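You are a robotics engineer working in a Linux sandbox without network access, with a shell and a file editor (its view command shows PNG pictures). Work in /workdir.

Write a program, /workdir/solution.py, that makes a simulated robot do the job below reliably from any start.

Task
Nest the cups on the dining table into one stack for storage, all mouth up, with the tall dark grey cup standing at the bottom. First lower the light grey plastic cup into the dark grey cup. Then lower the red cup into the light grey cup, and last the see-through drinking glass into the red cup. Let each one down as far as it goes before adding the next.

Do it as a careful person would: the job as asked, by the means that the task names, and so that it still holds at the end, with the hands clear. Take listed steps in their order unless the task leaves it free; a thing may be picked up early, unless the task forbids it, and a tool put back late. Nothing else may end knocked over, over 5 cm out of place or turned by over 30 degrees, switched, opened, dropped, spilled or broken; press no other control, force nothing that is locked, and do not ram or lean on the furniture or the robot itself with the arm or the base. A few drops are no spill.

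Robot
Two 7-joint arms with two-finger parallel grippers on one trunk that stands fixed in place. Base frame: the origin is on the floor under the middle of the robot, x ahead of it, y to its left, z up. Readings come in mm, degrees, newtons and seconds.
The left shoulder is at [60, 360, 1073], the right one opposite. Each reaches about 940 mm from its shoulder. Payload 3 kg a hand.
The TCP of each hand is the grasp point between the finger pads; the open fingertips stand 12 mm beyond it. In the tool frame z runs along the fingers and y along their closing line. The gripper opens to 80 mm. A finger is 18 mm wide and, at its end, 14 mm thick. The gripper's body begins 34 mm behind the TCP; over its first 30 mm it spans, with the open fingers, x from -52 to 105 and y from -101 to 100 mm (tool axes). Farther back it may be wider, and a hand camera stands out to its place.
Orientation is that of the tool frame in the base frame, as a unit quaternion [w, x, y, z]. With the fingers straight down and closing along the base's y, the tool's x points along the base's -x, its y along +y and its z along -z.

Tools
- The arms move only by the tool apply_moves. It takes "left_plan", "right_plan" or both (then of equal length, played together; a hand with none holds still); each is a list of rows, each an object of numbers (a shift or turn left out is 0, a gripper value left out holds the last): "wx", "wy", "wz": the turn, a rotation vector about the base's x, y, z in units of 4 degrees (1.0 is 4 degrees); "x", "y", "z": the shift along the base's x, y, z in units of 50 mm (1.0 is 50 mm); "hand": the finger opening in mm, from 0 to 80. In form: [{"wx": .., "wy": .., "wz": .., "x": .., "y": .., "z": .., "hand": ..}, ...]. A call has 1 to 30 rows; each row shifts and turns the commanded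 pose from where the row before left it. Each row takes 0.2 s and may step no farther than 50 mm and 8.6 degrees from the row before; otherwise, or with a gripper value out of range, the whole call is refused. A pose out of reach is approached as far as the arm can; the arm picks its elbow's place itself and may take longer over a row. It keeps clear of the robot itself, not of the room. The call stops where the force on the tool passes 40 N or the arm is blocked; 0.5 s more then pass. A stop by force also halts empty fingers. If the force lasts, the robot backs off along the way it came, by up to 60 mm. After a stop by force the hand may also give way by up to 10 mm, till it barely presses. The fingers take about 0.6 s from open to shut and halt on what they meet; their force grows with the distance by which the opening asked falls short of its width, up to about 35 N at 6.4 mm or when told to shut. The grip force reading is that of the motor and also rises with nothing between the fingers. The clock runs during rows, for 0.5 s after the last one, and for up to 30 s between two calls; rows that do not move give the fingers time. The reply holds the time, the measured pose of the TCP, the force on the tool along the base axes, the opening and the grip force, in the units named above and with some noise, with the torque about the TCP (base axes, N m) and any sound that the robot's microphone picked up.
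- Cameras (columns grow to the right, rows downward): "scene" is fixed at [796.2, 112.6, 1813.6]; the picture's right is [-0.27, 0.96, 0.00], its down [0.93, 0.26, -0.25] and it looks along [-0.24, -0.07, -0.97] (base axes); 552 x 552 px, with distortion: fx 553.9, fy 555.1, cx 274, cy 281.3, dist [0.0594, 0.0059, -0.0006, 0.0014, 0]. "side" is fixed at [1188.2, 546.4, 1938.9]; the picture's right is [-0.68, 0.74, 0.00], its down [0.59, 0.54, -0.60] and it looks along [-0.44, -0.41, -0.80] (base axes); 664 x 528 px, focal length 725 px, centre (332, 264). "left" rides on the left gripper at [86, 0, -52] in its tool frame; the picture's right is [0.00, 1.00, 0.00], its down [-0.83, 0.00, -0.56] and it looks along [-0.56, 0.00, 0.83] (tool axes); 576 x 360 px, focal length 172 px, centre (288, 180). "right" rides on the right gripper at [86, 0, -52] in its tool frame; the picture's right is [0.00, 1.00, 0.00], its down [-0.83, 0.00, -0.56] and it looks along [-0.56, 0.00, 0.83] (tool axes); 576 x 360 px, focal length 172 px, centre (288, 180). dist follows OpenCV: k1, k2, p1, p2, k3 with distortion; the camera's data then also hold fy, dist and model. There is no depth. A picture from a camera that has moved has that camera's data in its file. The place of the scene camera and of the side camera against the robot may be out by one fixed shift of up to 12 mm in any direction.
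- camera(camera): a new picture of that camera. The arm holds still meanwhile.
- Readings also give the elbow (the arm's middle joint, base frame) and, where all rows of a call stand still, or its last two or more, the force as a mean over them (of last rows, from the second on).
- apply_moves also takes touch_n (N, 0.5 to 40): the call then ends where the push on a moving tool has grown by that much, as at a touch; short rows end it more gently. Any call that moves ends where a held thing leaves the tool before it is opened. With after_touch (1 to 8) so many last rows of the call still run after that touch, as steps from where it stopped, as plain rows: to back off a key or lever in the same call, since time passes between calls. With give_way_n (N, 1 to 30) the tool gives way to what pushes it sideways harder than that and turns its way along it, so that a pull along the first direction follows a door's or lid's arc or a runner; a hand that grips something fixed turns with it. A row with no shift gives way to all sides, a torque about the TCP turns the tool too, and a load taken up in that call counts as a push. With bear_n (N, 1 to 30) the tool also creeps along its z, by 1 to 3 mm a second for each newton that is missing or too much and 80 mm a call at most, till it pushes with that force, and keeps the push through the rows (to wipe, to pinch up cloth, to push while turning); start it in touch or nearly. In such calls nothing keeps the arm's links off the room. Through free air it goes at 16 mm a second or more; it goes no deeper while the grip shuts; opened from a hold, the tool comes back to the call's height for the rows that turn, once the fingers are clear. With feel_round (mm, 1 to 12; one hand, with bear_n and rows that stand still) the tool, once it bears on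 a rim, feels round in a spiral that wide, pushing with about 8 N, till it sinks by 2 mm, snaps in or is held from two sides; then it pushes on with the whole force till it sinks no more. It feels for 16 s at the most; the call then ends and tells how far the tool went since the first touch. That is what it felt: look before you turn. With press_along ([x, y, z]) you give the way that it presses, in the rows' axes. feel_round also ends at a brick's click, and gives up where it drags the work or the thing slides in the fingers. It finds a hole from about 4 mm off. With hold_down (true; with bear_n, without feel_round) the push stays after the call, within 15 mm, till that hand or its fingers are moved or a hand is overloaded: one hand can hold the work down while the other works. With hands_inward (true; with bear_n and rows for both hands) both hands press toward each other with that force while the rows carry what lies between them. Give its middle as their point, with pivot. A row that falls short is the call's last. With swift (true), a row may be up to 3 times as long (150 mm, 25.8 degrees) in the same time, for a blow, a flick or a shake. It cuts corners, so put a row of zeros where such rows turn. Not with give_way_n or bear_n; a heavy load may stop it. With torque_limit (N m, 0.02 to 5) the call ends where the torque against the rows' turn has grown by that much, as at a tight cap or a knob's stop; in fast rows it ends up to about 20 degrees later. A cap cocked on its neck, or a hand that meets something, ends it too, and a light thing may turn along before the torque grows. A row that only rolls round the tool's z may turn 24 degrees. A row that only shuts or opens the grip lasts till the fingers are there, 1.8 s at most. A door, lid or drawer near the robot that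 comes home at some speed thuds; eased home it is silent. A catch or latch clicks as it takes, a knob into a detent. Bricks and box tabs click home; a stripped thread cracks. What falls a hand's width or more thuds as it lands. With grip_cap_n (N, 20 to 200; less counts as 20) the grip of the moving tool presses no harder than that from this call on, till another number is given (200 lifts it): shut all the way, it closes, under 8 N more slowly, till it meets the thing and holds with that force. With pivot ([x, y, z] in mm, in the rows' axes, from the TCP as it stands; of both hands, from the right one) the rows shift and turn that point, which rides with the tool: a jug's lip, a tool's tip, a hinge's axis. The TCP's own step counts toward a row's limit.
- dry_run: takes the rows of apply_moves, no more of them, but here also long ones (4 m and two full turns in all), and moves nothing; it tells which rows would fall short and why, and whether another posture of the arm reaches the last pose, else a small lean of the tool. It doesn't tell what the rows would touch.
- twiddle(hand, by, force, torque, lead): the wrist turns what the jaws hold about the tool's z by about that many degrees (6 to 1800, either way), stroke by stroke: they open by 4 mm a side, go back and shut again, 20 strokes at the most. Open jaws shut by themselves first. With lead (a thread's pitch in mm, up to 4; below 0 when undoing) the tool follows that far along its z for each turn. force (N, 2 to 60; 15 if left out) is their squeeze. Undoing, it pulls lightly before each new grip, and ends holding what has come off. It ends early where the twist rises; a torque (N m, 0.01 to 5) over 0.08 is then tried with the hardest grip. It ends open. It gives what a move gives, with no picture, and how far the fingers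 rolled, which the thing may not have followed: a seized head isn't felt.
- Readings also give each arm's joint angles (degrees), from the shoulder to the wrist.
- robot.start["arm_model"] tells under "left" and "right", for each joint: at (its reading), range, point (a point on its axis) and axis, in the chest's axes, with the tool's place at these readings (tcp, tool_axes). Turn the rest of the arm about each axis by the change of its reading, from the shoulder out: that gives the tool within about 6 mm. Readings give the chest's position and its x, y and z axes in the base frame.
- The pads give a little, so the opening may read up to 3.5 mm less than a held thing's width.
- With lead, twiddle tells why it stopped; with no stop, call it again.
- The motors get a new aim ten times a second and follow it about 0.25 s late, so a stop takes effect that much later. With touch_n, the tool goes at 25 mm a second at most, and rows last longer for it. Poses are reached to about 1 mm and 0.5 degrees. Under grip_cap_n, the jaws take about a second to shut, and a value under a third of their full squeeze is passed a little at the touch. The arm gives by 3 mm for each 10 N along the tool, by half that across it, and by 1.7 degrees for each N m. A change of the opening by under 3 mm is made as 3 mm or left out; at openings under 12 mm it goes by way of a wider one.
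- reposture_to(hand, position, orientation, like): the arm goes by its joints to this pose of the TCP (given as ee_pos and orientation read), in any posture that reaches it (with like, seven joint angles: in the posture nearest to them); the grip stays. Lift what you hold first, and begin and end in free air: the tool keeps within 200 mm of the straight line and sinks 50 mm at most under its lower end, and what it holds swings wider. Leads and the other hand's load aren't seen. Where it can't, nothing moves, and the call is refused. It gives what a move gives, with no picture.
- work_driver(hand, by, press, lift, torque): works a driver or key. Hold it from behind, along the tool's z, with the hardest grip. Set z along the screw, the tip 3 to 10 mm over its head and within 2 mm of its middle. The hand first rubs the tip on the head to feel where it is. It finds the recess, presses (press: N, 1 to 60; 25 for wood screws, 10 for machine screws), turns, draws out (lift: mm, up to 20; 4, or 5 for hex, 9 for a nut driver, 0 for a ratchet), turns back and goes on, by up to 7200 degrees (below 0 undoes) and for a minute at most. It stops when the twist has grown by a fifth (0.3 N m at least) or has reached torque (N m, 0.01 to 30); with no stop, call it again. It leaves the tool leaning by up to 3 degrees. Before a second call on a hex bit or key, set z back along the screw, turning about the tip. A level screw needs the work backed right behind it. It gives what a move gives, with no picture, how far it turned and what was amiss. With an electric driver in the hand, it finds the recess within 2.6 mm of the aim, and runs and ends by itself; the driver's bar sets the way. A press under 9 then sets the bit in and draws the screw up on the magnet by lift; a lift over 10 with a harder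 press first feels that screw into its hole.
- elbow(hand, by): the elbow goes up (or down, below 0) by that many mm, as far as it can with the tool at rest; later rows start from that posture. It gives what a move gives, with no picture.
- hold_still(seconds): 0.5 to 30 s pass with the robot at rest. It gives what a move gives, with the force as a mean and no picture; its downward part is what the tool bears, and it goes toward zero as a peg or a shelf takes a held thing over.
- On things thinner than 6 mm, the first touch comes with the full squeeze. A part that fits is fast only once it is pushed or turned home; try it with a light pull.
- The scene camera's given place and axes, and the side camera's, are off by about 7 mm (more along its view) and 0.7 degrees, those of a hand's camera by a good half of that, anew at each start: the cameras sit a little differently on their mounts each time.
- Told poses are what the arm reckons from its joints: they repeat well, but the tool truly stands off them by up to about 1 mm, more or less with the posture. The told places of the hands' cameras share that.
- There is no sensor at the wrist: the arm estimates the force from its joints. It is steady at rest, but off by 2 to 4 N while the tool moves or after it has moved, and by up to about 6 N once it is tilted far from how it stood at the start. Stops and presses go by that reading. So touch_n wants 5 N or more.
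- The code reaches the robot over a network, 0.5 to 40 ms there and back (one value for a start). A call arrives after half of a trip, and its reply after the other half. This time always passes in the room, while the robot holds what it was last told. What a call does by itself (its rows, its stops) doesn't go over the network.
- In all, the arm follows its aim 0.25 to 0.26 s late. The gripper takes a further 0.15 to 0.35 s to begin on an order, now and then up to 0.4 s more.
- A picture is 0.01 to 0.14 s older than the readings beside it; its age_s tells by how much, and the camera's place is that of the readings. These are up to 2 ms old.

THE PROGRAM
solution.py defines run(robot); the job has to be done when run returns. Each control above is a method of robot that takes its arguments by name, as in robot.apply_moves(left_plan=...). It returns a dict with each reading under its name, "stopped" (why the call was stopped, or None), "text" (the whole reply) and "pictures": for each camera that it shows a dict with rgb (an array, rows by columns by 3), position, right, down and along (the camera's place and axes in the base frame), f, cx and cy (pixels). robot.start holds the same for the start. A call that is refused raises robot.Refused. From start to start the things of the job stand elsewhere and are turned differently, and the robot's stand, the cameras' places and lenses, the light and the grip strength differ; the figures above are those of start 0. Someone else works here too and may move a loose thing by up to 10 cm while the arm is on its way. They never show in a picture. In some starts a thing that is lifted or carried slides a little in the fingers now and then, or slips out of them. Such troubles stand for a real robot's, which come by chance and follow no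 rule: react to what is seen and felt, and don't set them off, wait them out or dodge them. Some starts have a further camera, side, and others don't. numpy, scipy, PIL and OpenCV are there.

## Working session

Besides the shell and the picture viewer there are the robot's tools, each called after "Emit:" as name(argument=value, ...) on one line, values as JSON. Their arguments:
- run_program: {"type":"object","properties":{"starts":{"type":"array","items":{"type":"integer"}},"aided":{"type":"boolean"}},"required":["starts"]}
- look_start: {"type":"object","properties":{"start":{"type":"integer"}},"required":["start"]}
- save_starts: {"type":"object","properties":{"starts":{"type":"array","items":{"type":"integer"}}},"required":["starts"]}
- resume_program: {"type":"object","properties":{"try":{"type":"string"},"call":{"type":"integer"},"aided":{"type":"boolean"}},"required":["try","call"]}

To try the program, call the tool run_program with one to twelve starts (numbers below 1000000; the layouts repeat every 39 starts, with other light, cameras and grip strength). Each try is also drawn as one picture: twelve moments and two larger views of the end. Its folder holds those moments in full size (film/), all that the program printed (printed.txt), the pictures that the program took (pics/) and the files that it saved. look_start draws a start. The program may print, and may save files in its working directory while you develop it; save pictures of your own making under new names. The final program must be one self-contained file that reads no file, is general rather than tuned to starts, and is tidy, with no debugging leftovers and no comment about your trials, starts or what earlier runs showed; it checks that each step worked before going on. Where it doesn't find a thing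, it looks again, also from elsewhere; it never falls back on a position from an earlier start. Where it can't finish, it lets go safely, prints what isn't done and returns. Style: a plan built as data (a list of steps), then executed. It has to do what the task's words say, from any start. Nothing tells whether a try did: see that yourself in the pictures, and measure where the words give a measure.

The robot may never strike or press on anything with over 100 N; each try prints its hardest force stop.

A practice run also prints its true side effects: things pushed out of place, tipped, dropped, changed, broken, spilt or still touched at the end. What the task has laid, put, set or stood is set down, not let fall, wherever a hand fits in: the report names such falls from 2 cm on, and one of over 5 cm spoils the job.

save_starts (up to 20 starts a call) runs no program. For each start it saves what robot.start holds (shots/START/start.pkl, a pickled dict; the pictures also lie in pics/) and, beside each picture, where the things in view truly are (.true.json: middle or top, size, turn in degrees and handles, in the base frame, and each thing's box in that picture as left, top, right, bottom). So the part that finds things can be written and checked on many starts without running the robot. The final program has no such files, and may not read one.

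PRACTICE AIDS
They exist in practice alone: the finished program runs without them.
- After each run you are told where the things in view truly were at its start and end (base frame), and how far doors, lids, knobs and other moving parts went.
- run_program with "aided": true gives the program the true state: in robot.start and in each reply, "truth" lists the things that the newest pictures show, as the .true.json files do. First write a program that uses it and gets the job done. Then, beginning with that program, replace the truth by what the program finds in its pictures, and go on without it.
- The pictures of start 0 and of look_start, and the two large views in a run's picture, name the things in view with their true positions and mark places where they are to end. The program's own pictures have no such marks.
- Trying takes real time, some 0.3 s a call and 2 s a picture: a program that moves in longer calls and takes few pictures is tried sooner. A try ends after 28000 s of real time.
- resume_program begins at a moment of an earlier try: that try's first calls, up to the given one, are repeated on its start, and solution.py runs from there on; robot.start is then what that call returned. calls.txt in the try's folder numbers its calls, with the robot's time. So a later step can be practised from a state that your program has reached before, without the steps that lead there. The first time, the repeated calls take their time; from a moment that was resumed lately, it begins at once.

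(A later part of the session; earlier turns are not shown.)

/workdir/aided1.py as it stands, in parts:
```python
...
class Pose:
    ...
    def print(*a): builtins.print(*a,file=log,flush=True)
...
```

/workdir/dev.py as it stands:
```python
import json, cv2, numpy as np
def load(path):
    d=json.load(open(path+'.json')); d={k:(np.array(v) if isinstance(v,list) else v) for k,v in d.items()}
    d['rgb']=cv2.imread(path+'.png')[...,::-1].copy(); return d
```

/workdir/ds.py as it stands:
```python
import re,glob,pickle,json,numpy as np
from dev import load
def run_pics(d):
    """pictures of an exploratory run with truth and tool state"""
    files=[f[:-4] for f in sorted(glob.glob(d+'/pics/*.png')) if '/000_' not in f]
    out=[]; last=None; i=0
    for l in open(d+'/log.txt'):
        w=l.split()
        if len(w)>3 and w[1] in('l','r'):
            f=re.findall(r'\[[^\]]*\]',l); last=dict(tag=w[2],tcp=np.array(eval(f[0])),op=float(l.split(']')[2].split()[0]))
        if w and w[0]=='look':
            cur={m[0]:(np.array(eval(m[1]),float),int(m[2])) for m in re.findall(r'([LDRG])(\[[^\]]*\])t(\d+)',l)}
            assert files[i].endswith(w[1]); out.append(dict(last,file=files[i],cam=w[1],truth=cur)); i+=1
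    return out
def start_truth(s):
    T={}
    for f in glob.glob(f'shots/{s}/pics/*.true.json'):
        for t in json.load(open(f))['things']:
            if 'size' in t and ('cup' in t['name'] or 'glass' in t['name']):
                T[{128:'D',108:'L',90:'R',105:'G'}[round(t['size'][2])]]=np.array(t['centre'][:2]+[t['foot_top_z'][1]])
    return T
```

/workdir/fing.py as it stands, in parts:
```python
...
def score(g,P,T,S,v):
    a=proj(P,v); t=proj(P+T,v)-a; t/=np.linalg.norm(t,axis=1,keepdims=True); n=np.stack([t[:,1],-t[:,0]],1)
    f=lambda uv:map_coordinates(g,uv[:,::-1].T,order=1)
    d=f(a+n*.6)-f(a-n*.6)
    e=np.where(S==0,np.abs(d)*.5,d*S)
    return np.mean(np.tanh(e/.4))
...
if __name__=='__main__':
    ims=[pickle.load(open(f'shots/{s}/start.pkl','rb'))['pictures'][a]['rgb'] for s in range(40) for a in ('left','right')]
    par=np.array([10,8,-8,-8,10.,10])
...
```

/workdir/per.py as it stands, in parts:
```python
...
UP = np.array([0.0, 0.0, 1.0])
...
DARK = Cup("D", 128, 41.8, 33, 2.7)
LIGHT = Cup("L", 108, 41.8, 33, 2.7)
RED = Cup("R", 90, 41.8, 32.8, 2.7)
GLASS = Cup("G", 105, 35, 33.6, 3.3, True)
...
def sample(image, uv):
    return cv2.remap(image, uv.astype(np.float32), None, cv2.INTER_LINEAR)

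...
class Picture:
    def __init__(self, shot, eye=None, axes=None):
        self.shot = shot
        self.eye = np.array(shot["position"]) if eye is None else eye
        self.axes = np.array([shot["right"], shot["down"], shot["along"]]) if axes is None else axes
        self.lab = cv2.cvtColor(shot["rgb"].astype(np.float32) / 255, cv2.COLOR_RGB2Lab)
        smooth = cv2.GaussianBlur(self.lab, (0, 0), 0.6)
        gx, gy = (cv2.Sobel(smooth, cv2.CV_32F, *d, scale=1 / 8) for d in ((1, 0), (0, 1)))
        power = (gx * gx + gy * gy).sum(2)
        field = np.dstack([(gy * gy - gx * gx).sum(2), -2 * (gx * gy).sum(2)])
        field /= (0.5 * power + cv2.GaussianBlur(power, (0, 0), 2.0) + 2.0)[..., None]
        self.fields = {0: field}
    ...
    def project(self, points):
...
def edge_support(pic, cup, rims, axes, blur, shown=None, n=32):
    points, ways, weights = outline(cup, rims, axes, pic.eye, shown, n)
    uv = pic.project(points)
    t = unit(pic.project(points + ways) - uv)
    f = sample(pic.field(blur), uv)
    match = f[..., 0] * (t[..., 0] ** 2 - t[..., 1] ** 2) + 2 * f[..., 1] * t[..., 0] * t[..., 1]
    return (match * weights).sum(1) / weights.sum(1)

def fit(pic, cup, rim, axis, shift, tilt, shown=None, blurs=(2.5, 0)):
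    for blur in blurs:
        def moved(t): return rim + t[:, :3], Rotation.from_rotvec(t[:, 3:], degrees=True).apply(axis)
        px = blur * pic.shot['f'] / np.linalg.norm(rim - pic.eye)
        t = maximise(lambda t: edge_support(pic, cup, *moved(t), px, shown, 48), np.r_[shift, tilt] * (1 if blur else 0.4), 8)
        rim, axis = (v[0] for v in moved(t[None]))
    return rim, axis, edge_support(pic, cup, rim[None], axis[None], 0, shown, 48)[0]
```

View /workdir/v/s.png

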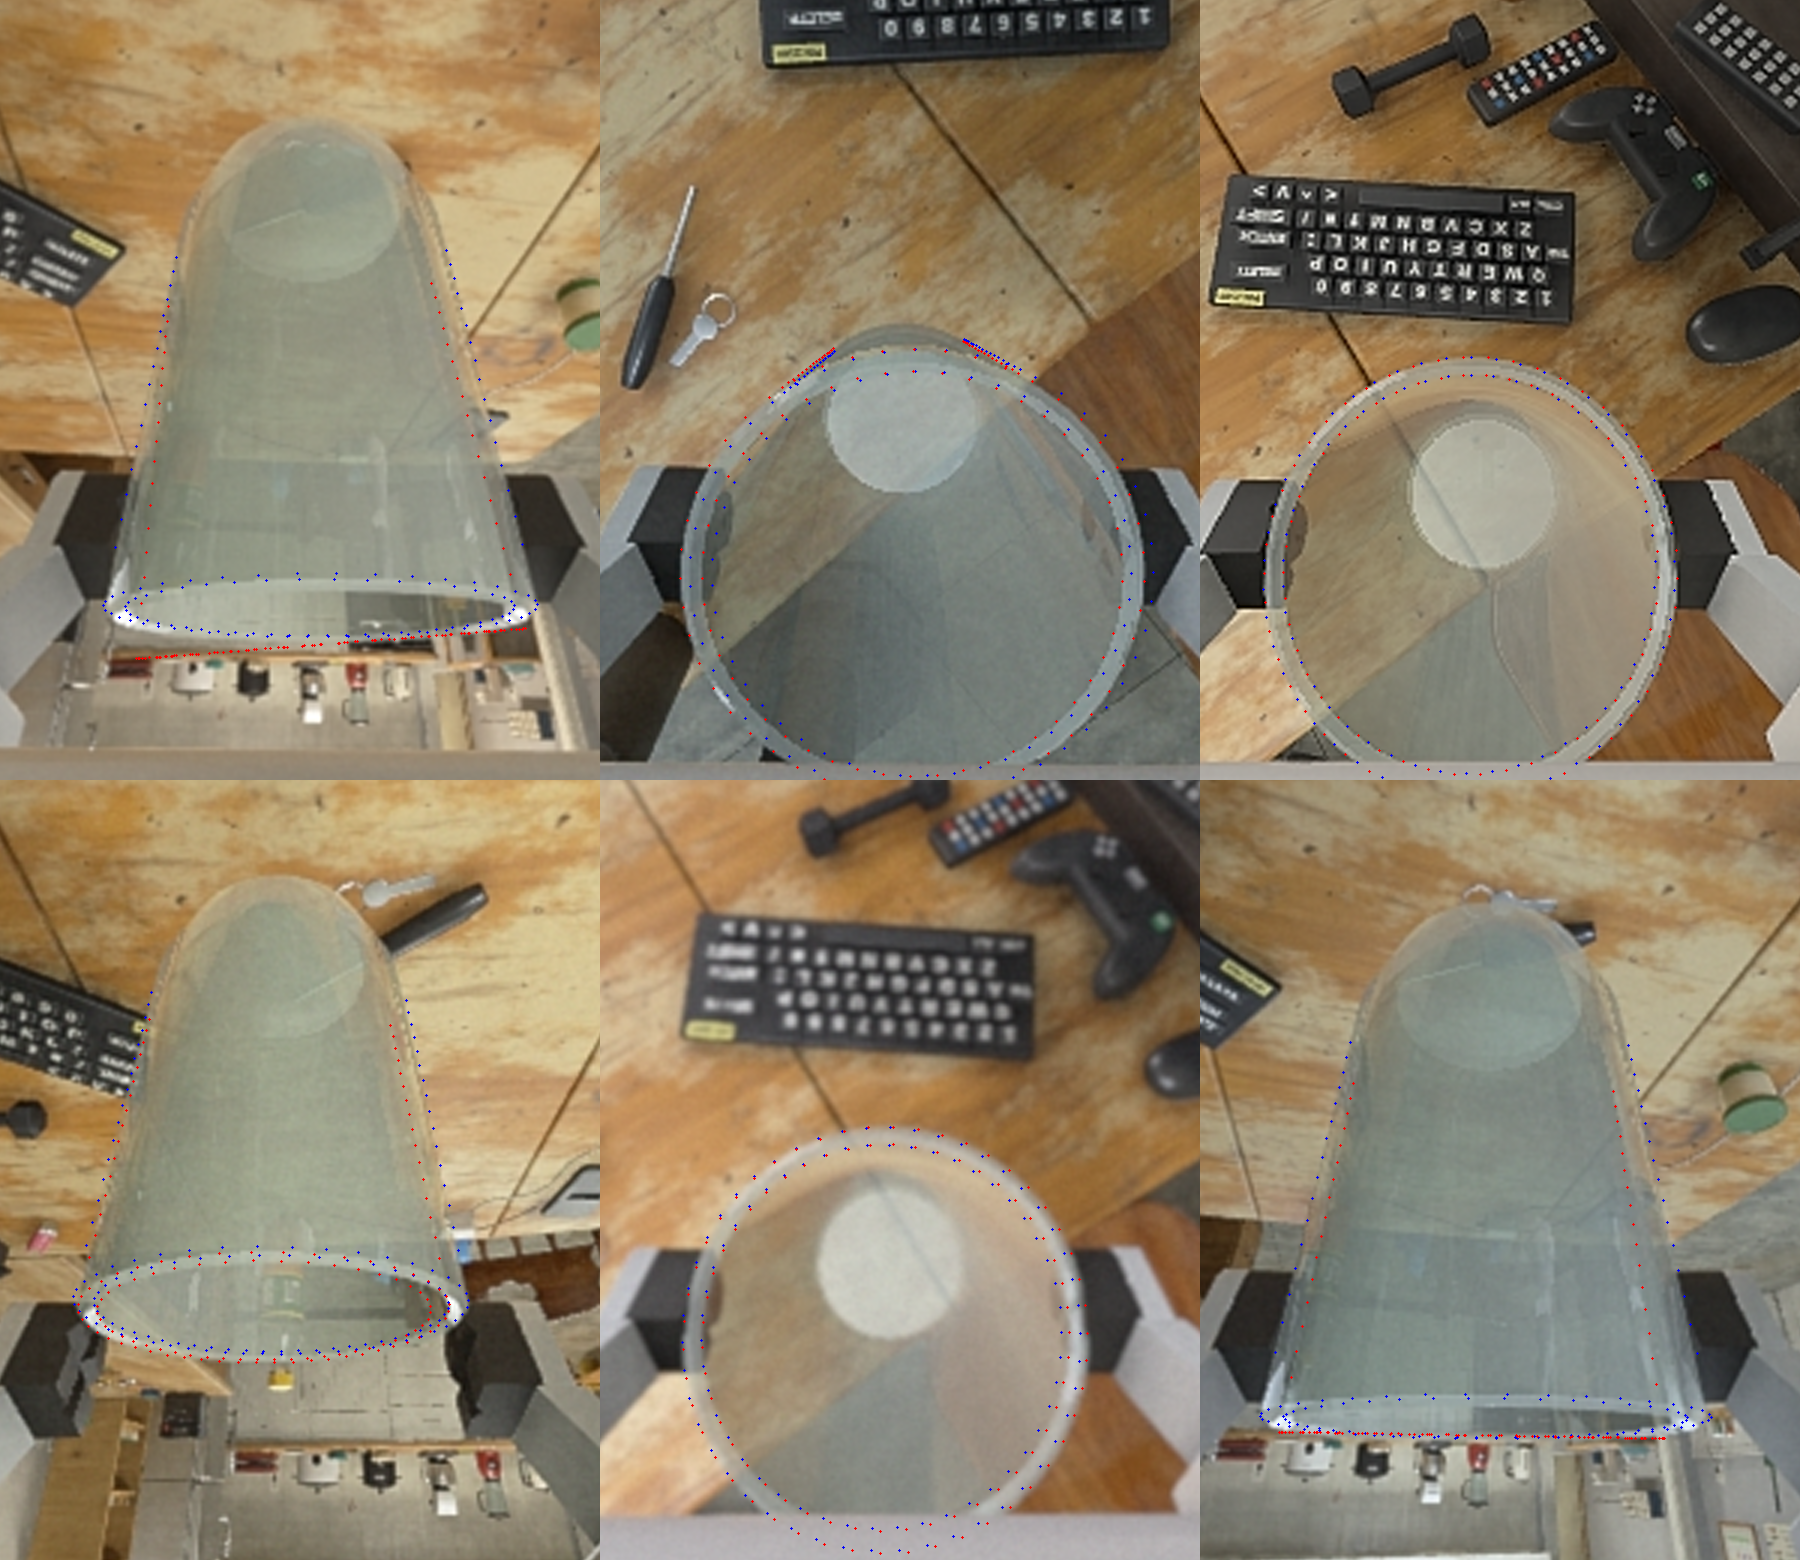

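```bash
cd /workdir && cat > t5.py <<'EOF'
import pickle, numpy as np, collections
from per import *
from ds import start_truth
cups={c.name:c for c in (DARK,LIGHT,RED,GLASS)}
S=collections.defaultdict(list)
def body(c,rim):
    a=np.linspace(0,2*np.pi,8,endpoint=False); ring=np.stack([np.cos(a),np.sin(a),0*a],1)
    return np.concatenate([rim+ring*(c.mouth-c.slope*d)*0.7-UP*d for d in (0,c.height*.35,c.height*.7)])
W=collections.defaultdict(list)
for s in range(40):
    d=pickle.load(open(f'shots/{s}/start.pkl','rb')); T=start_truth(s)
    for cam,shot in d['pictures'].items():
        pic=Picture(shot)
        g=np.stack(np.meshgrid(np.arange(550,950,20),np.arange(-300,400,20),[760]),-1).reshape(1,-1,3)
        w=sample(pic.lab,pic.project(g))[0]; w=w[w[:,2]>12]; wood=np.median(w,0); W[cam].append(wood)
        for k,c in cups.items():
            if k not in T: continue
            uv=pic.project(body(c,T[k]))[None]
            h,wd=pic.lab.shape[:2]
            if (uv<0).any() or (uv[...,0]>wd-1).any() or (uv[...,1]>h-1).any(): continue
            if edge_support(pic,c,T[k]+np.stack(np.meshgrid(np.arange(-24,25,2),np.arange(-24,25,2),[0]),-1).reshape(-1,3),np.tile(UP,(625,1)),0).max()<0.38: continue
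            r,a,sc=fit(pic,c,T[k],UP,(8,8,.001),(.001,)*3,blurs=(5,2.5,0))
            v=sample(pic.lab,pic.project(body(c,r))[None])[0]
            S[k,'hand' if cam in('left','right') else cam].append(np.r_[np.median(v,0),np.percentile(v[:,0],[10,90]),sc,np.linalg.norm(r-T[k])])
np.set_printoptions(suppress=True,linewidth=200,precision=1)
for k in W: print(k,'wood',np.percentile(W[k],[0,50,100],axis=0).T.tolist())
for k in sorted(S):
    E=np.array(S[k]); print(k,len(E),*[f'{n} {np.percentile(E[:,i]*(100 if n=="sc" else 1),[3,50,97])}' for i,n in enumerate(['L','a','b','L10','L90','sc','err'])])
EOF
python3 t5.py
```

```text
scene wood [[47.87626647949219, 62.287492752075195, 69.24546813964844], [2.751953125, 7.205608367919922, 10.308242797851562], [19.655471801757812, 26.382976531982422, 32.12298583984375]]
right wood [[52.41305160522461, 61.35762596130371, 72.27249908447266], [2.81268310546875, 6.6064453125, 10.7568359375], [21.582443237304688, 26.4610595703125, 29.948944091796875]]
left wood [[46.01161575317383, 57.653846740722656, 68.97735595703125], [3.760009765625, 8.855377197265625, 18.121170043945312], [21.328765869140625, 27.825241088867188, 34.36823272705078]]
side wood [[54.945838928222656, 64.88079071044922, 76.21261596679688], [1.301025390625, 6.2626953125, 10.202117919921875], [18.9375, 25.90306854248047, 29.149757385253906]]
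('D', 'hand') 73 L [19.6 25.9 35. ] a [-1.5 -0.2  1.4] b [0.4 3.5 7.7] L10 [ 3.9 11.8 21.9] L90 [24.9 35.5 44. ] sc [64.8 76.3 86.7] err [ 1.3  5.1 10.7]
('D', 'scene') 40 L [ 8.2 11.9 18.7] a [-1.  -0.   0.7] b [-0.1  1.6  4.2] L10 [2.5 3.5 6.6] L90 [22.6 30.6 41.5] sc [68.6 73.7 83.8] err [ 3.6 11.5 27.6]
('D', 'side') 37 L [14.9 23.1 31.2] a [-0.8  0.2  1.6] b [0.4 4.6 8.2] L10 [ 3.9  6.9 10.1] L90 [23.3 31.6 42.7] sc [63.  75.3 86.9] err [ 2.  10.4 21.3]
('G', 'hand') 79 L [53.6 64.7 75.1] a [-5.4 -2.5  1.1] b [ 2.9  9.2 15.2] L10 [50.2 59.6 69.5] L90 [58.5 68.2 78.5] sc [51.4 60.1 68.9] err [ 1.1  6.2 16.7]
('G', 'scene') 39 L [54.1 66.4 74.4] a [-4.1 -0.5  1.6] b [ 4.1 10.2 15.7] L10 [48.3 60.9 71.9] L90 [58.  70.3 80.6] sc [57.3 63.9 69.4] err [ 5.3 10.9 23.6]
('G', 'side') 37 L [53.  62.8 71.8] a [-3.7 -0.8  1.9] b [ 6.1 12.4 18.8] L10 [48.1 58.4 66.3] L90 [60.6 68.7 77.9] sc [52.9 63.7 73.6] err [ 2.9 10.2 23.6]
('L', 'hand') 80 L [41.9 55.7 64.8] a [-1.4  0.5  2.9] b [-0.3  4.8 10.4] L10 [24.9 42.3 56.1] L90 [52.1 62.5 70.8] sc [62.5 73.4 82.2] err [ 1.   5.4 11.5]
('L', 'scene') 40 L [23.9 33.7 46.1] a [-1.4  0.3  1.7] b [-0.1  3.4  7.6] L10 [11.6 15.5 31. ] L90 [40.5 50.  63.8] sc [65.2 73.9 81. ] err [ 4.2 11.4 26.5]
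('L', 'side') 37 L [33.8 41.9 58.6] a [-1.   0.5  2.3] b [0.7 5.  8.3] L10 [16.3 22.3 35.2] L90 [43.  56.9 71.2] sc [67.9 74.5 79.3] err [ 3.2  9.4 22.2]
('R', 'hand') 80 L [27.4 34.4 41. ] a [34.5 39.  43.9] b [22.5 26.9 31.1] L10 [19.5 27.  35.2] L90 [33.4 40.2 48.8] sc [75.4 85.2 92.3] err [ 1.4  5.6 14.9]
('R', 'scene') 40 L [14.7 20.2 29. ] a [21.7 26.  36.7] b [ 9.6 15.7 25.7] L10 [ 4.1  8.  19.3] L90 [23.4 32.4 41. ] sc [72.  78.8 84.1] err [ 5.4 12.  28.3]
('R', 'side') 37 L [13.2 25.3 31.9] a [22.7 31.7 38.1] b [11.7 21.  29.5] L10 [ 4.7  9.1 17.9] L90 [29.8 37.4 48. ] sc [74.8 84.1 89.5] err [ 2.6 10.3 22.4]
```

```bash
cd /workdir && cp per.py per_old.py && cat > part1.py <<'EOF'
"""Nests the light grey cup, the red cup and the glass, in that order, in the dark grey cup.

Cups are found by matching the outline of a hollow cone against the edges in the pictures.
Lengths are in mm, angles in degrees, forces in N, all in the robot's base frame.
"""
from dataclasses import dataclass, replace
from itertools import product

import cv2
import numpy as np
from scipy.spatial.transform import Rotation

UP = np.array([0.0, 0.0, 1.0])
TABLE_TOP = 760.0
WORK_AREA = ((300, -780), (1100, 780))


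# ---------------------------------------------------------------- the cups and the plan

@dataclass(frozen=True)
class Cup:
    name: str
    height: float
    mouth: float            # outer radius at the rim
    foot: float             # outer radius at the bottom
    wall: float
    colour: tuple           # L of its bright parts, mean a, mean b
    colour_spread: tuple
    clear: bool = False

    @property
    def slope(self):
        return (self.mouth - self.foot) / self.height

    def radius(self, depth):
        return self.mouth - self.slope * depth


DARK = Cup("dark grey cup", 128, 41.8, 33.0, 2.7, (34, 0, 3), (8, 3, 5))
LIGHT = Cup("light grey cup", 108, 41.8, 33.0, 2.7, (58, 0.5, 4.5), (10, 3, 5))
RED = Cup("red cup", 90, 41.8, 32.8, 2.7, (38, 34, 22), (12, 9, 9))
GLASS = Cup("drinking glass", 105, 35.0, 33.6, 3.3, (70, -1.5, 11), (10, 4, 6), clear=True)


@dataclass(frozen=True)
class Step:
    cup: Cup
    into: Cup
    proud: float            # how far its rim stands over the rim below once it is all the way down


PLAN = [Step(LIGHT, DARK, 52), Step(RED, LIGHT, 42), Step(GLASS, RED, 49)]


class Setback(Exception):
    """A step did not go as expected."""


# ---------------------------------------------------------------- geometry

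def unit(v):
    return v / (np.linalg.norm(v, axis=-1, keepdims=True) + 1e-9)


def turn(axis, degrees):
    return Rotation.from_euler(axis, degrees, degrees=True)


def swing_between(a, b):
    """The shortest turn that takes direction a to direction b."""
    return Rotation.align_vectors(b, a)[0]


def flat_distance(a, b):
    return np.linalg.norm((a - b)[..., :2], axis=-1)


@dataclass(frozen=True)
class Place:
    """Where a cup is: the middle of its rim, and the direction from its foot to its mouth."""
    rim: np.ndarray
    axis: np.ndarray

    @property
    def tilt(self):
        return np.degrees(np.arccos(np.clip(self.axis[2], -1, 1)))

    def below(self, depth):
        return self.rim - depth * self.axis

    def shifted(self, by):
        return Place(self.rim + by, self.axis)


def standing(cup, spot):
    return Place(np.r_[spot[:2], TABLE_TOP + cup.height], UP)


def lying(cup, spot, heading):
    taper = np.arctan(cup.slope)
    axis = turn("z", heading).apply([np.cos(taper), 0, np.sin(taper)])
    middle = np.r_[spot[:2], TABLE_TOP + cup.radius(cup.height / 2) * np.cos(taper)]
    return Place(middle + axis * cup.height / 2, axis)


def shell(cup, place, depths, count=24, scale=1.0):
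    """Rings of points on a cup's wall, at the given depths under its rim."""
    angles = np.linspace(0, 2 * np.pi, count, endpoint=False)
    ring = swing_between(UP, place.axis).apply(np.stack([np.cos(angles), np.sin(angles), 0 * angles], 1))
    return np.concatenate([place.below(d) + ring * cup.radius(d) * scale for d in depths])


def maximise(score, spread, rounds=8, count=160):
    """Cross-entropy search around zero; score rates a whole array of trials."""
    rng = np.random.default_rng(0)
    best, root = np.zeros(len(spread)), np.diag(spread).astype(float)
    for _ in range(rounds):
        trials = best + rng.normal(size=(count, len(spread))) @ root
        trials[0] = best
        elite = trials[np.argsort(-score(trials))[:count // 10]]
        moves = elite - best
        best = elite[:4].mean(0)
        scatter = 0.8 * moves.T @ moves / len(moves) + 0.1 * root.T @ root
        root = np.linalg.cholesky(scatter + 1e-9 * np.eye(len(spread))).T
    return best


# ---------------------------------------------------------------- seeing

CAMERA_PLACE = np.array([86.0, 0.0, -52.0])
CAMERA_AXES = np.array([[0, 1, 0], [-0.827, 0, -0.5622], [-0.5622, 0, 0.827]])
PAD_EDGES = np.array([((9, 8.8, 9.7), (9, 8.9, -4.5)),
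                      ((9, 8.9, -4.5), (-9, 11.2, -2.3)),
                      ((9, 0, 9.7), (9, 8.8, 9.7))])
FOUND = 0.42                # least share of a cup's outline that has to show as edges


def sample(image, pixels):
    return cv2.remap(image, pixels.astype(np.float32), None, cv2.INTER_LINEAR)


def camera_mount(shot, opening):
    """A hand camera's true place and axes in the tool frame, from where the finger pads show."""
    ends = PAD_EDGES + (0, opening / 2, 0)
    ends = np.concatenate([ends, ends[:, ::-1] * (1, -1, 1)])
    points = ends[:, 0] + np.linspace(0.15, 0.85, 10)[:, None, None] * (ends[:, 1] - ends[:, 0])
    points = (points - CAMERA_PLACE) @ CAMERA_AXES.T
    grey = np.log(cv2.cvtColor(shot["rgb"], cv2.COLOR_RGB2GRAY) + np.float32(20))
    centre = complex(shot["cx"] - 0.5, shot["cy"] - 0.5)

    def contrast(image, errors):
        q = points - errors[:, None, None, :3]
        roll = np.exp(1j * np.radians(errors[:, 3, None, None]))
        pixels = (q[..., 0] + 1j * q[..., 1]) / q[..., 2] * roll * shot["f"] + centre
        across = (pixels[:, -1:] - pixels[:, :1]) * -1j
        across *= 0.6 / abs(across)
        bright, dark = (sample(image, np.stack([p.real, p.imag], -1).reshape(len(p), -1, 2))
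                        for p in (pixels + across, pixels - across))
        return np.tanh((bright - dark) / 0.4).mean(1) - 0.02 * errors[:, 3] ** 2

    error = np.zeros(4)
    for blur, spread in ((3.5, (3, 3, 5, 0.01)), (0.8, (1, 1, 1.5, 0.3))):
        image = cv2.GaussianBlur(grey, (0, 0), blur)
        error = error + maximise(lambda trials: contrast(image, error + trials), spread)
    return CAMERA_PLACE + error[:3] @ CAMERA_AXES, turn("z", error[3]).as_matrix() @ CAMERA_AXES


def outline(cup, rims, axes, eye, shown, count):
    """The lines that a cup shows to the eye, for many places at once: points, steps along them, weights."""
    rims, axes = rims[:, None], axes[:, None]
    sight = eye - rims
    above = (sight * axes).sum(-1, keepdims=True)
    reach = np.linalg.norm(sight - above * axes, axis=-1, keepdims=True) + 1e-9
    front = (sight - above * axes) / reach
    side = np.cross(axes, front)
    graze = np.arccos(np.clip((cup.mouth + cup.slope * above) / reach, -1, 1))
    flank = np.clip(1.5 * graze - 0.4, 0, 1)
    inside = np.clip(4 * (abs(above) if cup.clear else above) / reach, 0, 1)
    around = ((np.arange(count) + 0.5) / count * 2 * np.pi - np.pi)[None, :, None]
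    facing = abs(around) < graze
    lines = []

    def ring(radius, depth, weight):
        out = np.cos(around) * front + np.sin(around) * side
        lines.append((rims + radius * out - depth * axes, np.cross(axes, out) * radius * 2 * np.pi / count, weight))

    def flanks(inset):
        length = 0.7 * shown if cup.clear else 0.9 * shown
        depths = np.linspace(0.05 * shown, length, count // 3)[None, :, None]
        for angle in (graze, -graze):
            out = np.cos(angle) * front + np.sin(angle) * side
            lines.append((rims + (cup.radius(depths) - inset) * out - depths * axes,
                          (axes + cup.slope * out) * length / depths.size, flank))

    ring(cup.mouth, 0, np.maximum(facing, inside))
    ring(cup.mouth - cup.wall, 0, inside)
    flanks(0)
    if cup.clear:
        flanks(cup.wall)
    elif shown == cup.height:
        ring(cup.foot, cup.height, flank * (facing != (above < -cup.height)))
    return [np.concatenate([np.broadcast_to(line[i], line[0].shape) for line in lines], 1) for i in range(3)]


class Picture:
    """One camera's picture, with what it takes to rate a cup's outline and colour in it."""

    def __init__(self, shot, eye=None, axes=None):
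        self.shot = shot
        self.exact = eye is not None
        self.eye = eye if self.exact else np.array(shot["position"], float)
        self.axes = axes if self.exact else np.array([shot["right"], shot["down"], shot["along"]], float)
        self.lab = cv2.cvtColor(shot["rgb"].astype(np.float32) / 255, cv2.COLOR_RGB2Lab)
        self.open = np.ones(self.lab.shape[:2], np.float32)
        smooth = cv2.GaussianBlur(self.lab, (0, 0), 0.6)
        gx, gy = (cv2.Sobel(smooth, cv2.CV_32F, *order, scale=1 / 8) for order in ((1, 0), (0, 1)))
        power = (gx * gx + gy * gy).sum(2)
        edges = np.dstack([(gy * gy - gx * gx).sum(2), -2 * (gx * gy).sum(2)])
        self.edges = {0: edges / (0.5 * power + cv2.GaussianBlur(power, (0, 0), 2.0) + 2.0)[..., None]}

    def project(self, points):
        q = (points - self.eye) @ self.axes.T
        x, y = (q[..., i] / np.maximum(q[..., 2], 1.0) for i in (0, 1))
        if "dist" in self.shot:
            k1, k2, p1, p2, k3 = self.shot["dist"]
            r2 = np.minimum(x * x + y * y, 1.0)
            bulge = 1 + r2 * (k1 + r2 * (k2 + r2 * k3))
            x, y = (x * bulge + 2 * p1 * x * y + p2 * (r2 + 2 * x * x),
                    y * bulge + 2 * p2 * x * y + p1 * (r2 + 2 * y * y))
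        fx, fy = self.shot["f"], self.shot.get("fy", self.shot["f"])
        return np.stack([self.shot["cx"] - 0.5 + fx * x, self.shot["cy"] - 0.5 + fy * y], -1)

    def cover(self, points):
        """Leaves out the part of the picture that a convex body hides."""
        hull = cv2.convexHull(np.clip(self.project(points), -3000, 3000).round().astype(np.int32))
        cv2.fillConvexPoly(self.open, hull, 0)

    def edge_match(self, cup, rims, axes, shown, blur=0.0, count=48):
        """For each place, the share of the visible outline that runs along an edge; blur is in mm."""
        blur = round(2 * blur * self.shot["f"] / np.linalg.norm(rims - self.eye, axis=1).mean()) / 2
        if blur not in self.edges:
            self.edges[blur] = cv2.GaussianBlur(self.edges[0], (0, 0), blur)
        points, steps, weights = outline(cup, rims, axes, self.eye, shown, count)
        pixels = self.project(points)
        steps = self.project(points + 0.1 * steps) - pixels
        weights = weights[..., 0] * np.linalg.norm(steps, axis=-1) ** 0.5
        visible = weights * sample(self.open, pixels)
        u, v = np.moveaxis(unit(steps), -1, 0)
        edges = sample(self.edges[blur], pixels)
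        match = edges[..., 0] * (u * u - v * v) + edges[..., 1] * 2 * u * v
        return (match * visible).sum(1) / (np.maximum(visible.sum(1), 0.5 * weights.sum(1)) + 1e-9)

    def colour_miss(self, cup, place, shifts, shown):
        """For each shift of a place, how far the colour there is from the cup's: about 0.1 is usual."""
        pixels = self.project(shell(cup, place, np.array([0, 0.35, 0.7]) * shown, 7, 0.7) + shifts[:, None])
        visible = sample(self.open, pixels)[..., None] + 1e-6
        lab = sample(self.lab, pixels)
        mean = (lab * visible).sum(1) / visible.sum(1)
        spread = np.sqrt(((lab - mean[:, None]) ** 2 * visible).sum(1) / visible.sum(1))
        miss = (mean + spread * (1.2, 0, 0) - cup.colour) / cup.colour_spread
        return 0.025 * (miss ** 2).sum(1) + (visible.mean((1, 2)) < 0.3)

    def fit(self, cup, place, shown, shift, lean=0.0):
        """The best matching place within about that shift and lean of the given one, and its match."""
        spread = np.r_[shift, np.broadcast_to(lean, 3)] + 1e-3
        found = np.zeros(6)

        def places(changes):
            axes = Rotation.from_rotvec(changes[:, 3:], degrees=True).apply(place.axis)
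            return place.rim + changes[:, :3], axes

        def rate(changes, blur):
            return self.edge_match(cup, *places(changes), shown, blur) - 0.002 * ((changes / spread) ** 2).sum(1)

        for blur, width in ((2.5, 1.0), (0.0, 0.4)):
            found = found + maximise(lambda trials: rate(found + trials, blur), spread * width)
        rims, axes = places(found[None])
        return Place(rims[0], axes[0]), self.edge_match(cup, rims, axes, shown)[0]

    def search(self, cup, postures, area, shown, keep=3):
        """The few best places for a cup that has one of these postures somewhere in the area."""
        (x0, y0), (x1, y1) = area
        shifts = np.mgrid[x0:x1:7, y0:y1:7, 0:1].reshape(3, -1).T
        rims, axes, scores = [], [], []
        for posture in postures:
            miss = self.colour_miss(cup, posture, shifts, shown)
            likely = np.argsort(miss)[:3000 if len(postures) == 1 else 600]
            rims.append(posture.rim + shifts[likely])
            axes.append(np.tile(posture.axis, (len(likely), 1)))
            scores.append(self.edge_match(cup, rims[-1], axes[-1], shown, 3.0, 24) - 0.5 * miss[likely])
        rims, axes, scores = (np.concatenate(v) for v in (rims, axes, scores))
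        sightings = []
        for _ in range(keep):
            best = np.argmax(scores)
            scores[(flat_distance(rims, rims[best]) < 20) & (axes @ axes[best] > 0.8)] = -9
            place, match = self.fit(cup, Place(rims[best], axes[best]), shown, (4, 4, 0), (0, 0, 6))
            sightings.append((match - self.colour_miss(cup, place, np.zeros((1, 3)), shown)[0], place))
        return sightings
EOF
cat > t6.py <<'EOF'
import pickle, numpy as np, collections, time, sys
from part1 import *
from ds import start_truth
from multiprocessing import Pool
cv2.setNumThreads(1)
cups=dict(D=DARK,L=LIGHT,R=RED,G=GLASS)
def one(s):
    d=pickle.load(open(f'shots/{s}/start.pkl','rb')); T=start_truth(s); out=[]
    for cam,shot in d['pictures'].items():
        if cam in('left','right'):
            q=d[cam+'_orientation']; R=Rotation.from_quat([*q[1:],q[0]]).as_matrix()
            e,a=camera_mount(shot,d[cam+'_opening']); pic=Picture(shot,np.array(d[cam+'_ee_pos'])+R@e,a@R.T)
        else: pic=Picture(shot)
        for k,c in cups.items():
            t0=time.process_time()
            S=pic.search(c,[standing(c,np.zeros(2))],WORK_AREA,c.height)
            out.append((s,cam,k,[(sc,flat_distance(p.rim,T[k]),p.rim) for sc,p in S],time.process_time()-t0))
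    return out
if __name__=='__main__':
    R=sum(Pool(2).map(one,range(40)),[]); pickle.dump(R,open('/tmp/t6.pkl','wb'))
    np.set_printoptions(suppress=True,linewidth=200,precision=2)
    G=collections.defaultdict(list)
    for s,cam,k,S,t in R:
        tr=[x for x in S if x[1]<35]; fa=[x for x in S if x[1]>=35]
        b=max(tr,key=lambda x:x[0]) if tr else (0,np.nan)
        G[k,cam].append((b[0],b[1],max([x[0] for x in fa] or [0]),t))
    for k in sorted(G):
        E=np.array(G[k]); print(k,'true',np.percentile(E[:,0],[0,10,50]),'err',np.nanpercentile(E[:,1],[50,100]),'false',np.percentile(E[:,2],[50,90,100]),'t',E[:,3].mean().round(2))
EOF
export OMP_NUM_THREADS=1 OPENBLAS_NUM_THREADS=1; time python3 t6.py
```

```text
('D', 'left') true [0.63 0.67 0.72] err [2.58 7.8 ] false [0.27 0.32 0.37] t 0.26
('D', 'right') true [0.61 0.74 0.81] err [1.86 5.54] false [0.28 0.34 0.42] t 0.26
('D', 'scene') true [0.63 0.68 0.71] err [11.54 33.01] false [0.52 0.64 0.67] t 0.3
('D', 'side') true [0.55 0.65 0.74] err [10.19 22.65] false [0.3  0.48 0.56] t 0.26
('G', 'left') true [0.   0.52 0.61] err [ 5.85 19.41] false [0.31 0.37 0.46] t 0.24
('G', 'right') true [0.   0.53 0.59] err [ 2.9  12.72] false [0.31 0.35 0.4 ] t 0.24
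('G', 'scene') true [0.49 0.52 0.58] err [11.05 32.2 ] false [0.38 0.41 0.45] t 0.27
('G', 'side') true [0.   0.48 0.57] err [10.52 24.81] false [0.33 0.41 0.48] t 0.24
('L', 'left') true [0.   0.   0.72] err [ 3.49 11.67] false [0.3  0.5  0.63] t 0.26
('L', 'right') true [0.   0.65 0.71] err [2.15 6.88] false [0.26 0.35 0.48] t 0.26
('L', 'scene') true [0.57 0.62 0.72] err [11.21 33.23] false [0.36 0.48 0.6 ] t 0.3
('L', 'side') true [0.   0.66 0.71] err [ 9.44 24.61] false [0.25 0.54 0.64] t 0.26
('R', 'left') true [0.73 0.8  0.86] err [ 2.8  10.77] false [0.07 0.19 0.25] t 0.26
('R', 'right') true [0.73 0.76 0.82] err [3.29 7.75] false [0.06 0.11 0.16] t 0.26
('R', 'scene') true [0.6  0.67 0.75] err [11.98 33.25] false [0.04 0.11 0.23] t 0.3
('R', 'side') true [0.65 0.71 0.82] err [10.27 23.57] false [0.08 0.25 0.28] t 0.26
real	1m27.248s
user	2m44.376s
sys	0m6.010s
```

```bash
cd /workdir && python3 - <<'EOF'
import pickle,numpy as np
print({tuple(pickle.load(open(f'shots/{s}/start.pkl','rb'))['chest position']) for s in range(40)})
d=pickle.load(open('shots/0/start.pkl','rb')); print(d.keys()); print({k:v for k,v in d['pictures']['left'].items() if k!='rgb'}); print(d['arm_model']['left'])
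R=pickle.load(open('/tmp/t6.pkl','rb'))
import collections
by=collections.defaultdict(list)
for s,cam,k,S,t in R: by[s,k].append(S)
T=collections.defaultdict(list)
for (s,k),views in by.items():
    tr=[];fa=[]
    for S in views:
        for sc,e,rim in S:
            tot=sum(max([0]+[x[0]-0.3 for x in V if np.linalg.norm(x[2]-rim)<35]) for V in views)
            (tr if e<35 else fa if e>60 else []).append(tot)
    T[k].append((max(tr),max(fa or [0]),s))
for k in T:
    E=np.array(T[k]); print(k,np.sort(E[:,0])[:5].round(2),np.sort(E[:,1])[-5:].round(2),(E[:,0]-E[:,1]).min().round(2))
EOF
grep -h "stopped" runs/005_*/log.txt | awk '{print $3}' | sort | uniq -c; grep -h "short" runs/005_*/log.txt | wc -l
```

```text
{(-0.2, -0.0, 1073.0), (0.1, 0.1, 1073.1), (-0.1, -0.0, 1073.0), (0.0, 0.1, 1073.0), (0.0, -0.1, 1072.9), (0.0, -0.2, 1073.0), (0.2, 0.1, 1073.1), (-0.1, -0.0, 1073.2), (-0.1, -0.1, 1072.9), (0.1, 0.1, 1073.0), (-0.1, 0.1, 1073.0), (0.2, 0.1, 1073.0), (0.0, 0.0, 1072.9), (0.2, -0.1, 1072.9), (-0.2, -0.1, 1073.1), (-0.2, 0.1, 1073.2), (-0.1, -0.1, 1073.1), (-0.0, -0.1, 1073.0), (-0.1, -0.1, 1073.3), (0.0, 0.0, 1073.1), (-0.2, -0.1, 1073.0), (0.1, -0.1, 1073.3), (-0.1, -0.1, 1073.0), (0.1, -0.1, 1073.0), (0.0, -0.0, 1073.0), (0.1, -0.0, 1073.1), (0.0, 0.1, 1073.1), (-0.0, -0.0, 1073.2)}
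dict_keys(['stopped', 'text', 'time_s', 'left_ee_pos', 'left_orientation', 'left_ft_force', 'left_ft_torque', 'left_opening', 'left_gripper_force', 'left_joint angles', 'left_elbow', 'right_ee_pos', 'right_orientation', 'right_ft_force', 'right_ft_torque', 'right_opening', 'right_gripper_force', 'right_joint angles', 'right_elbow', 'chest position', 'chest axes', 'pictures', 'arm_model'])
{'position': array([ 524.7,  303. , 1193. ]), 'right': array([-9.e-04,  1.e+00, -2.e-03]), 'down': array([0.8274, 0.0019, 0.5616]), 'along': array([ 0.5616, -0.0012, -0.8274]), 'f': 172.2, 'cx': 288.0, 'cy': 180.0, 'age_s': 0.132}
{'at': [1.46, -1.3, 4.44, 109.63, 0.15, 71.67, 5.87], 'range': [[-164.0, 164.0], [-99.0, 99.0], [-164.0, 164.0], [6.0, 174.0], [-164.0, 164.0], [-33.0, 179.0], [-209.0, 119.0]], 'point': [[60.0, 360.0, 0.0], [60.0, 360.0, 0.0], [52.9, 360.2, 315.9], [134.9, 351.7, 317.8], [523.3, 311.6, 275.3], [523.3, 311.6, 275.3], [610.8, 302.6, 168.3]], 'axis': [[0.0, 0.0, -1.0], [0.0254, 0.9997, 0.0], [0.0226, -0.0006, -0.9997], [0.1028, 0.9947, 0.0018], [-0.9443, 0.097, 0.3146], [0.102, 0.9948, -0.0007], [0.0001, 0.0007, 1.0]], 'slides': [False, False, False, False, False, False, False], 'tcp': [610.8, 302.5, 68.3], 'tool_axes': [[-1.0, -0.0003, 0.0001], [-0.0003, 1.0, -0.0007], [-0.0001, -0.0007, -1.0]]}
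D [1.13 1.38 1.4  1.58 1.6 ] [0.4  0.45 0.49 0.54 0.61] 0.92
L [0.79 0.86 0.86 1.16 1.19] [0.48 0.51 0.57 0.59 0.65] 0.47
R [1.44 1.51 1.62 1.85 1.88] [0. 0. 0. 0. 0.] 1.44
G [0.5  0.78 0.78 0.79 0.84] [0.17 0.18 0.18 0.18 0.24] 0.45
     35 seat
35
```

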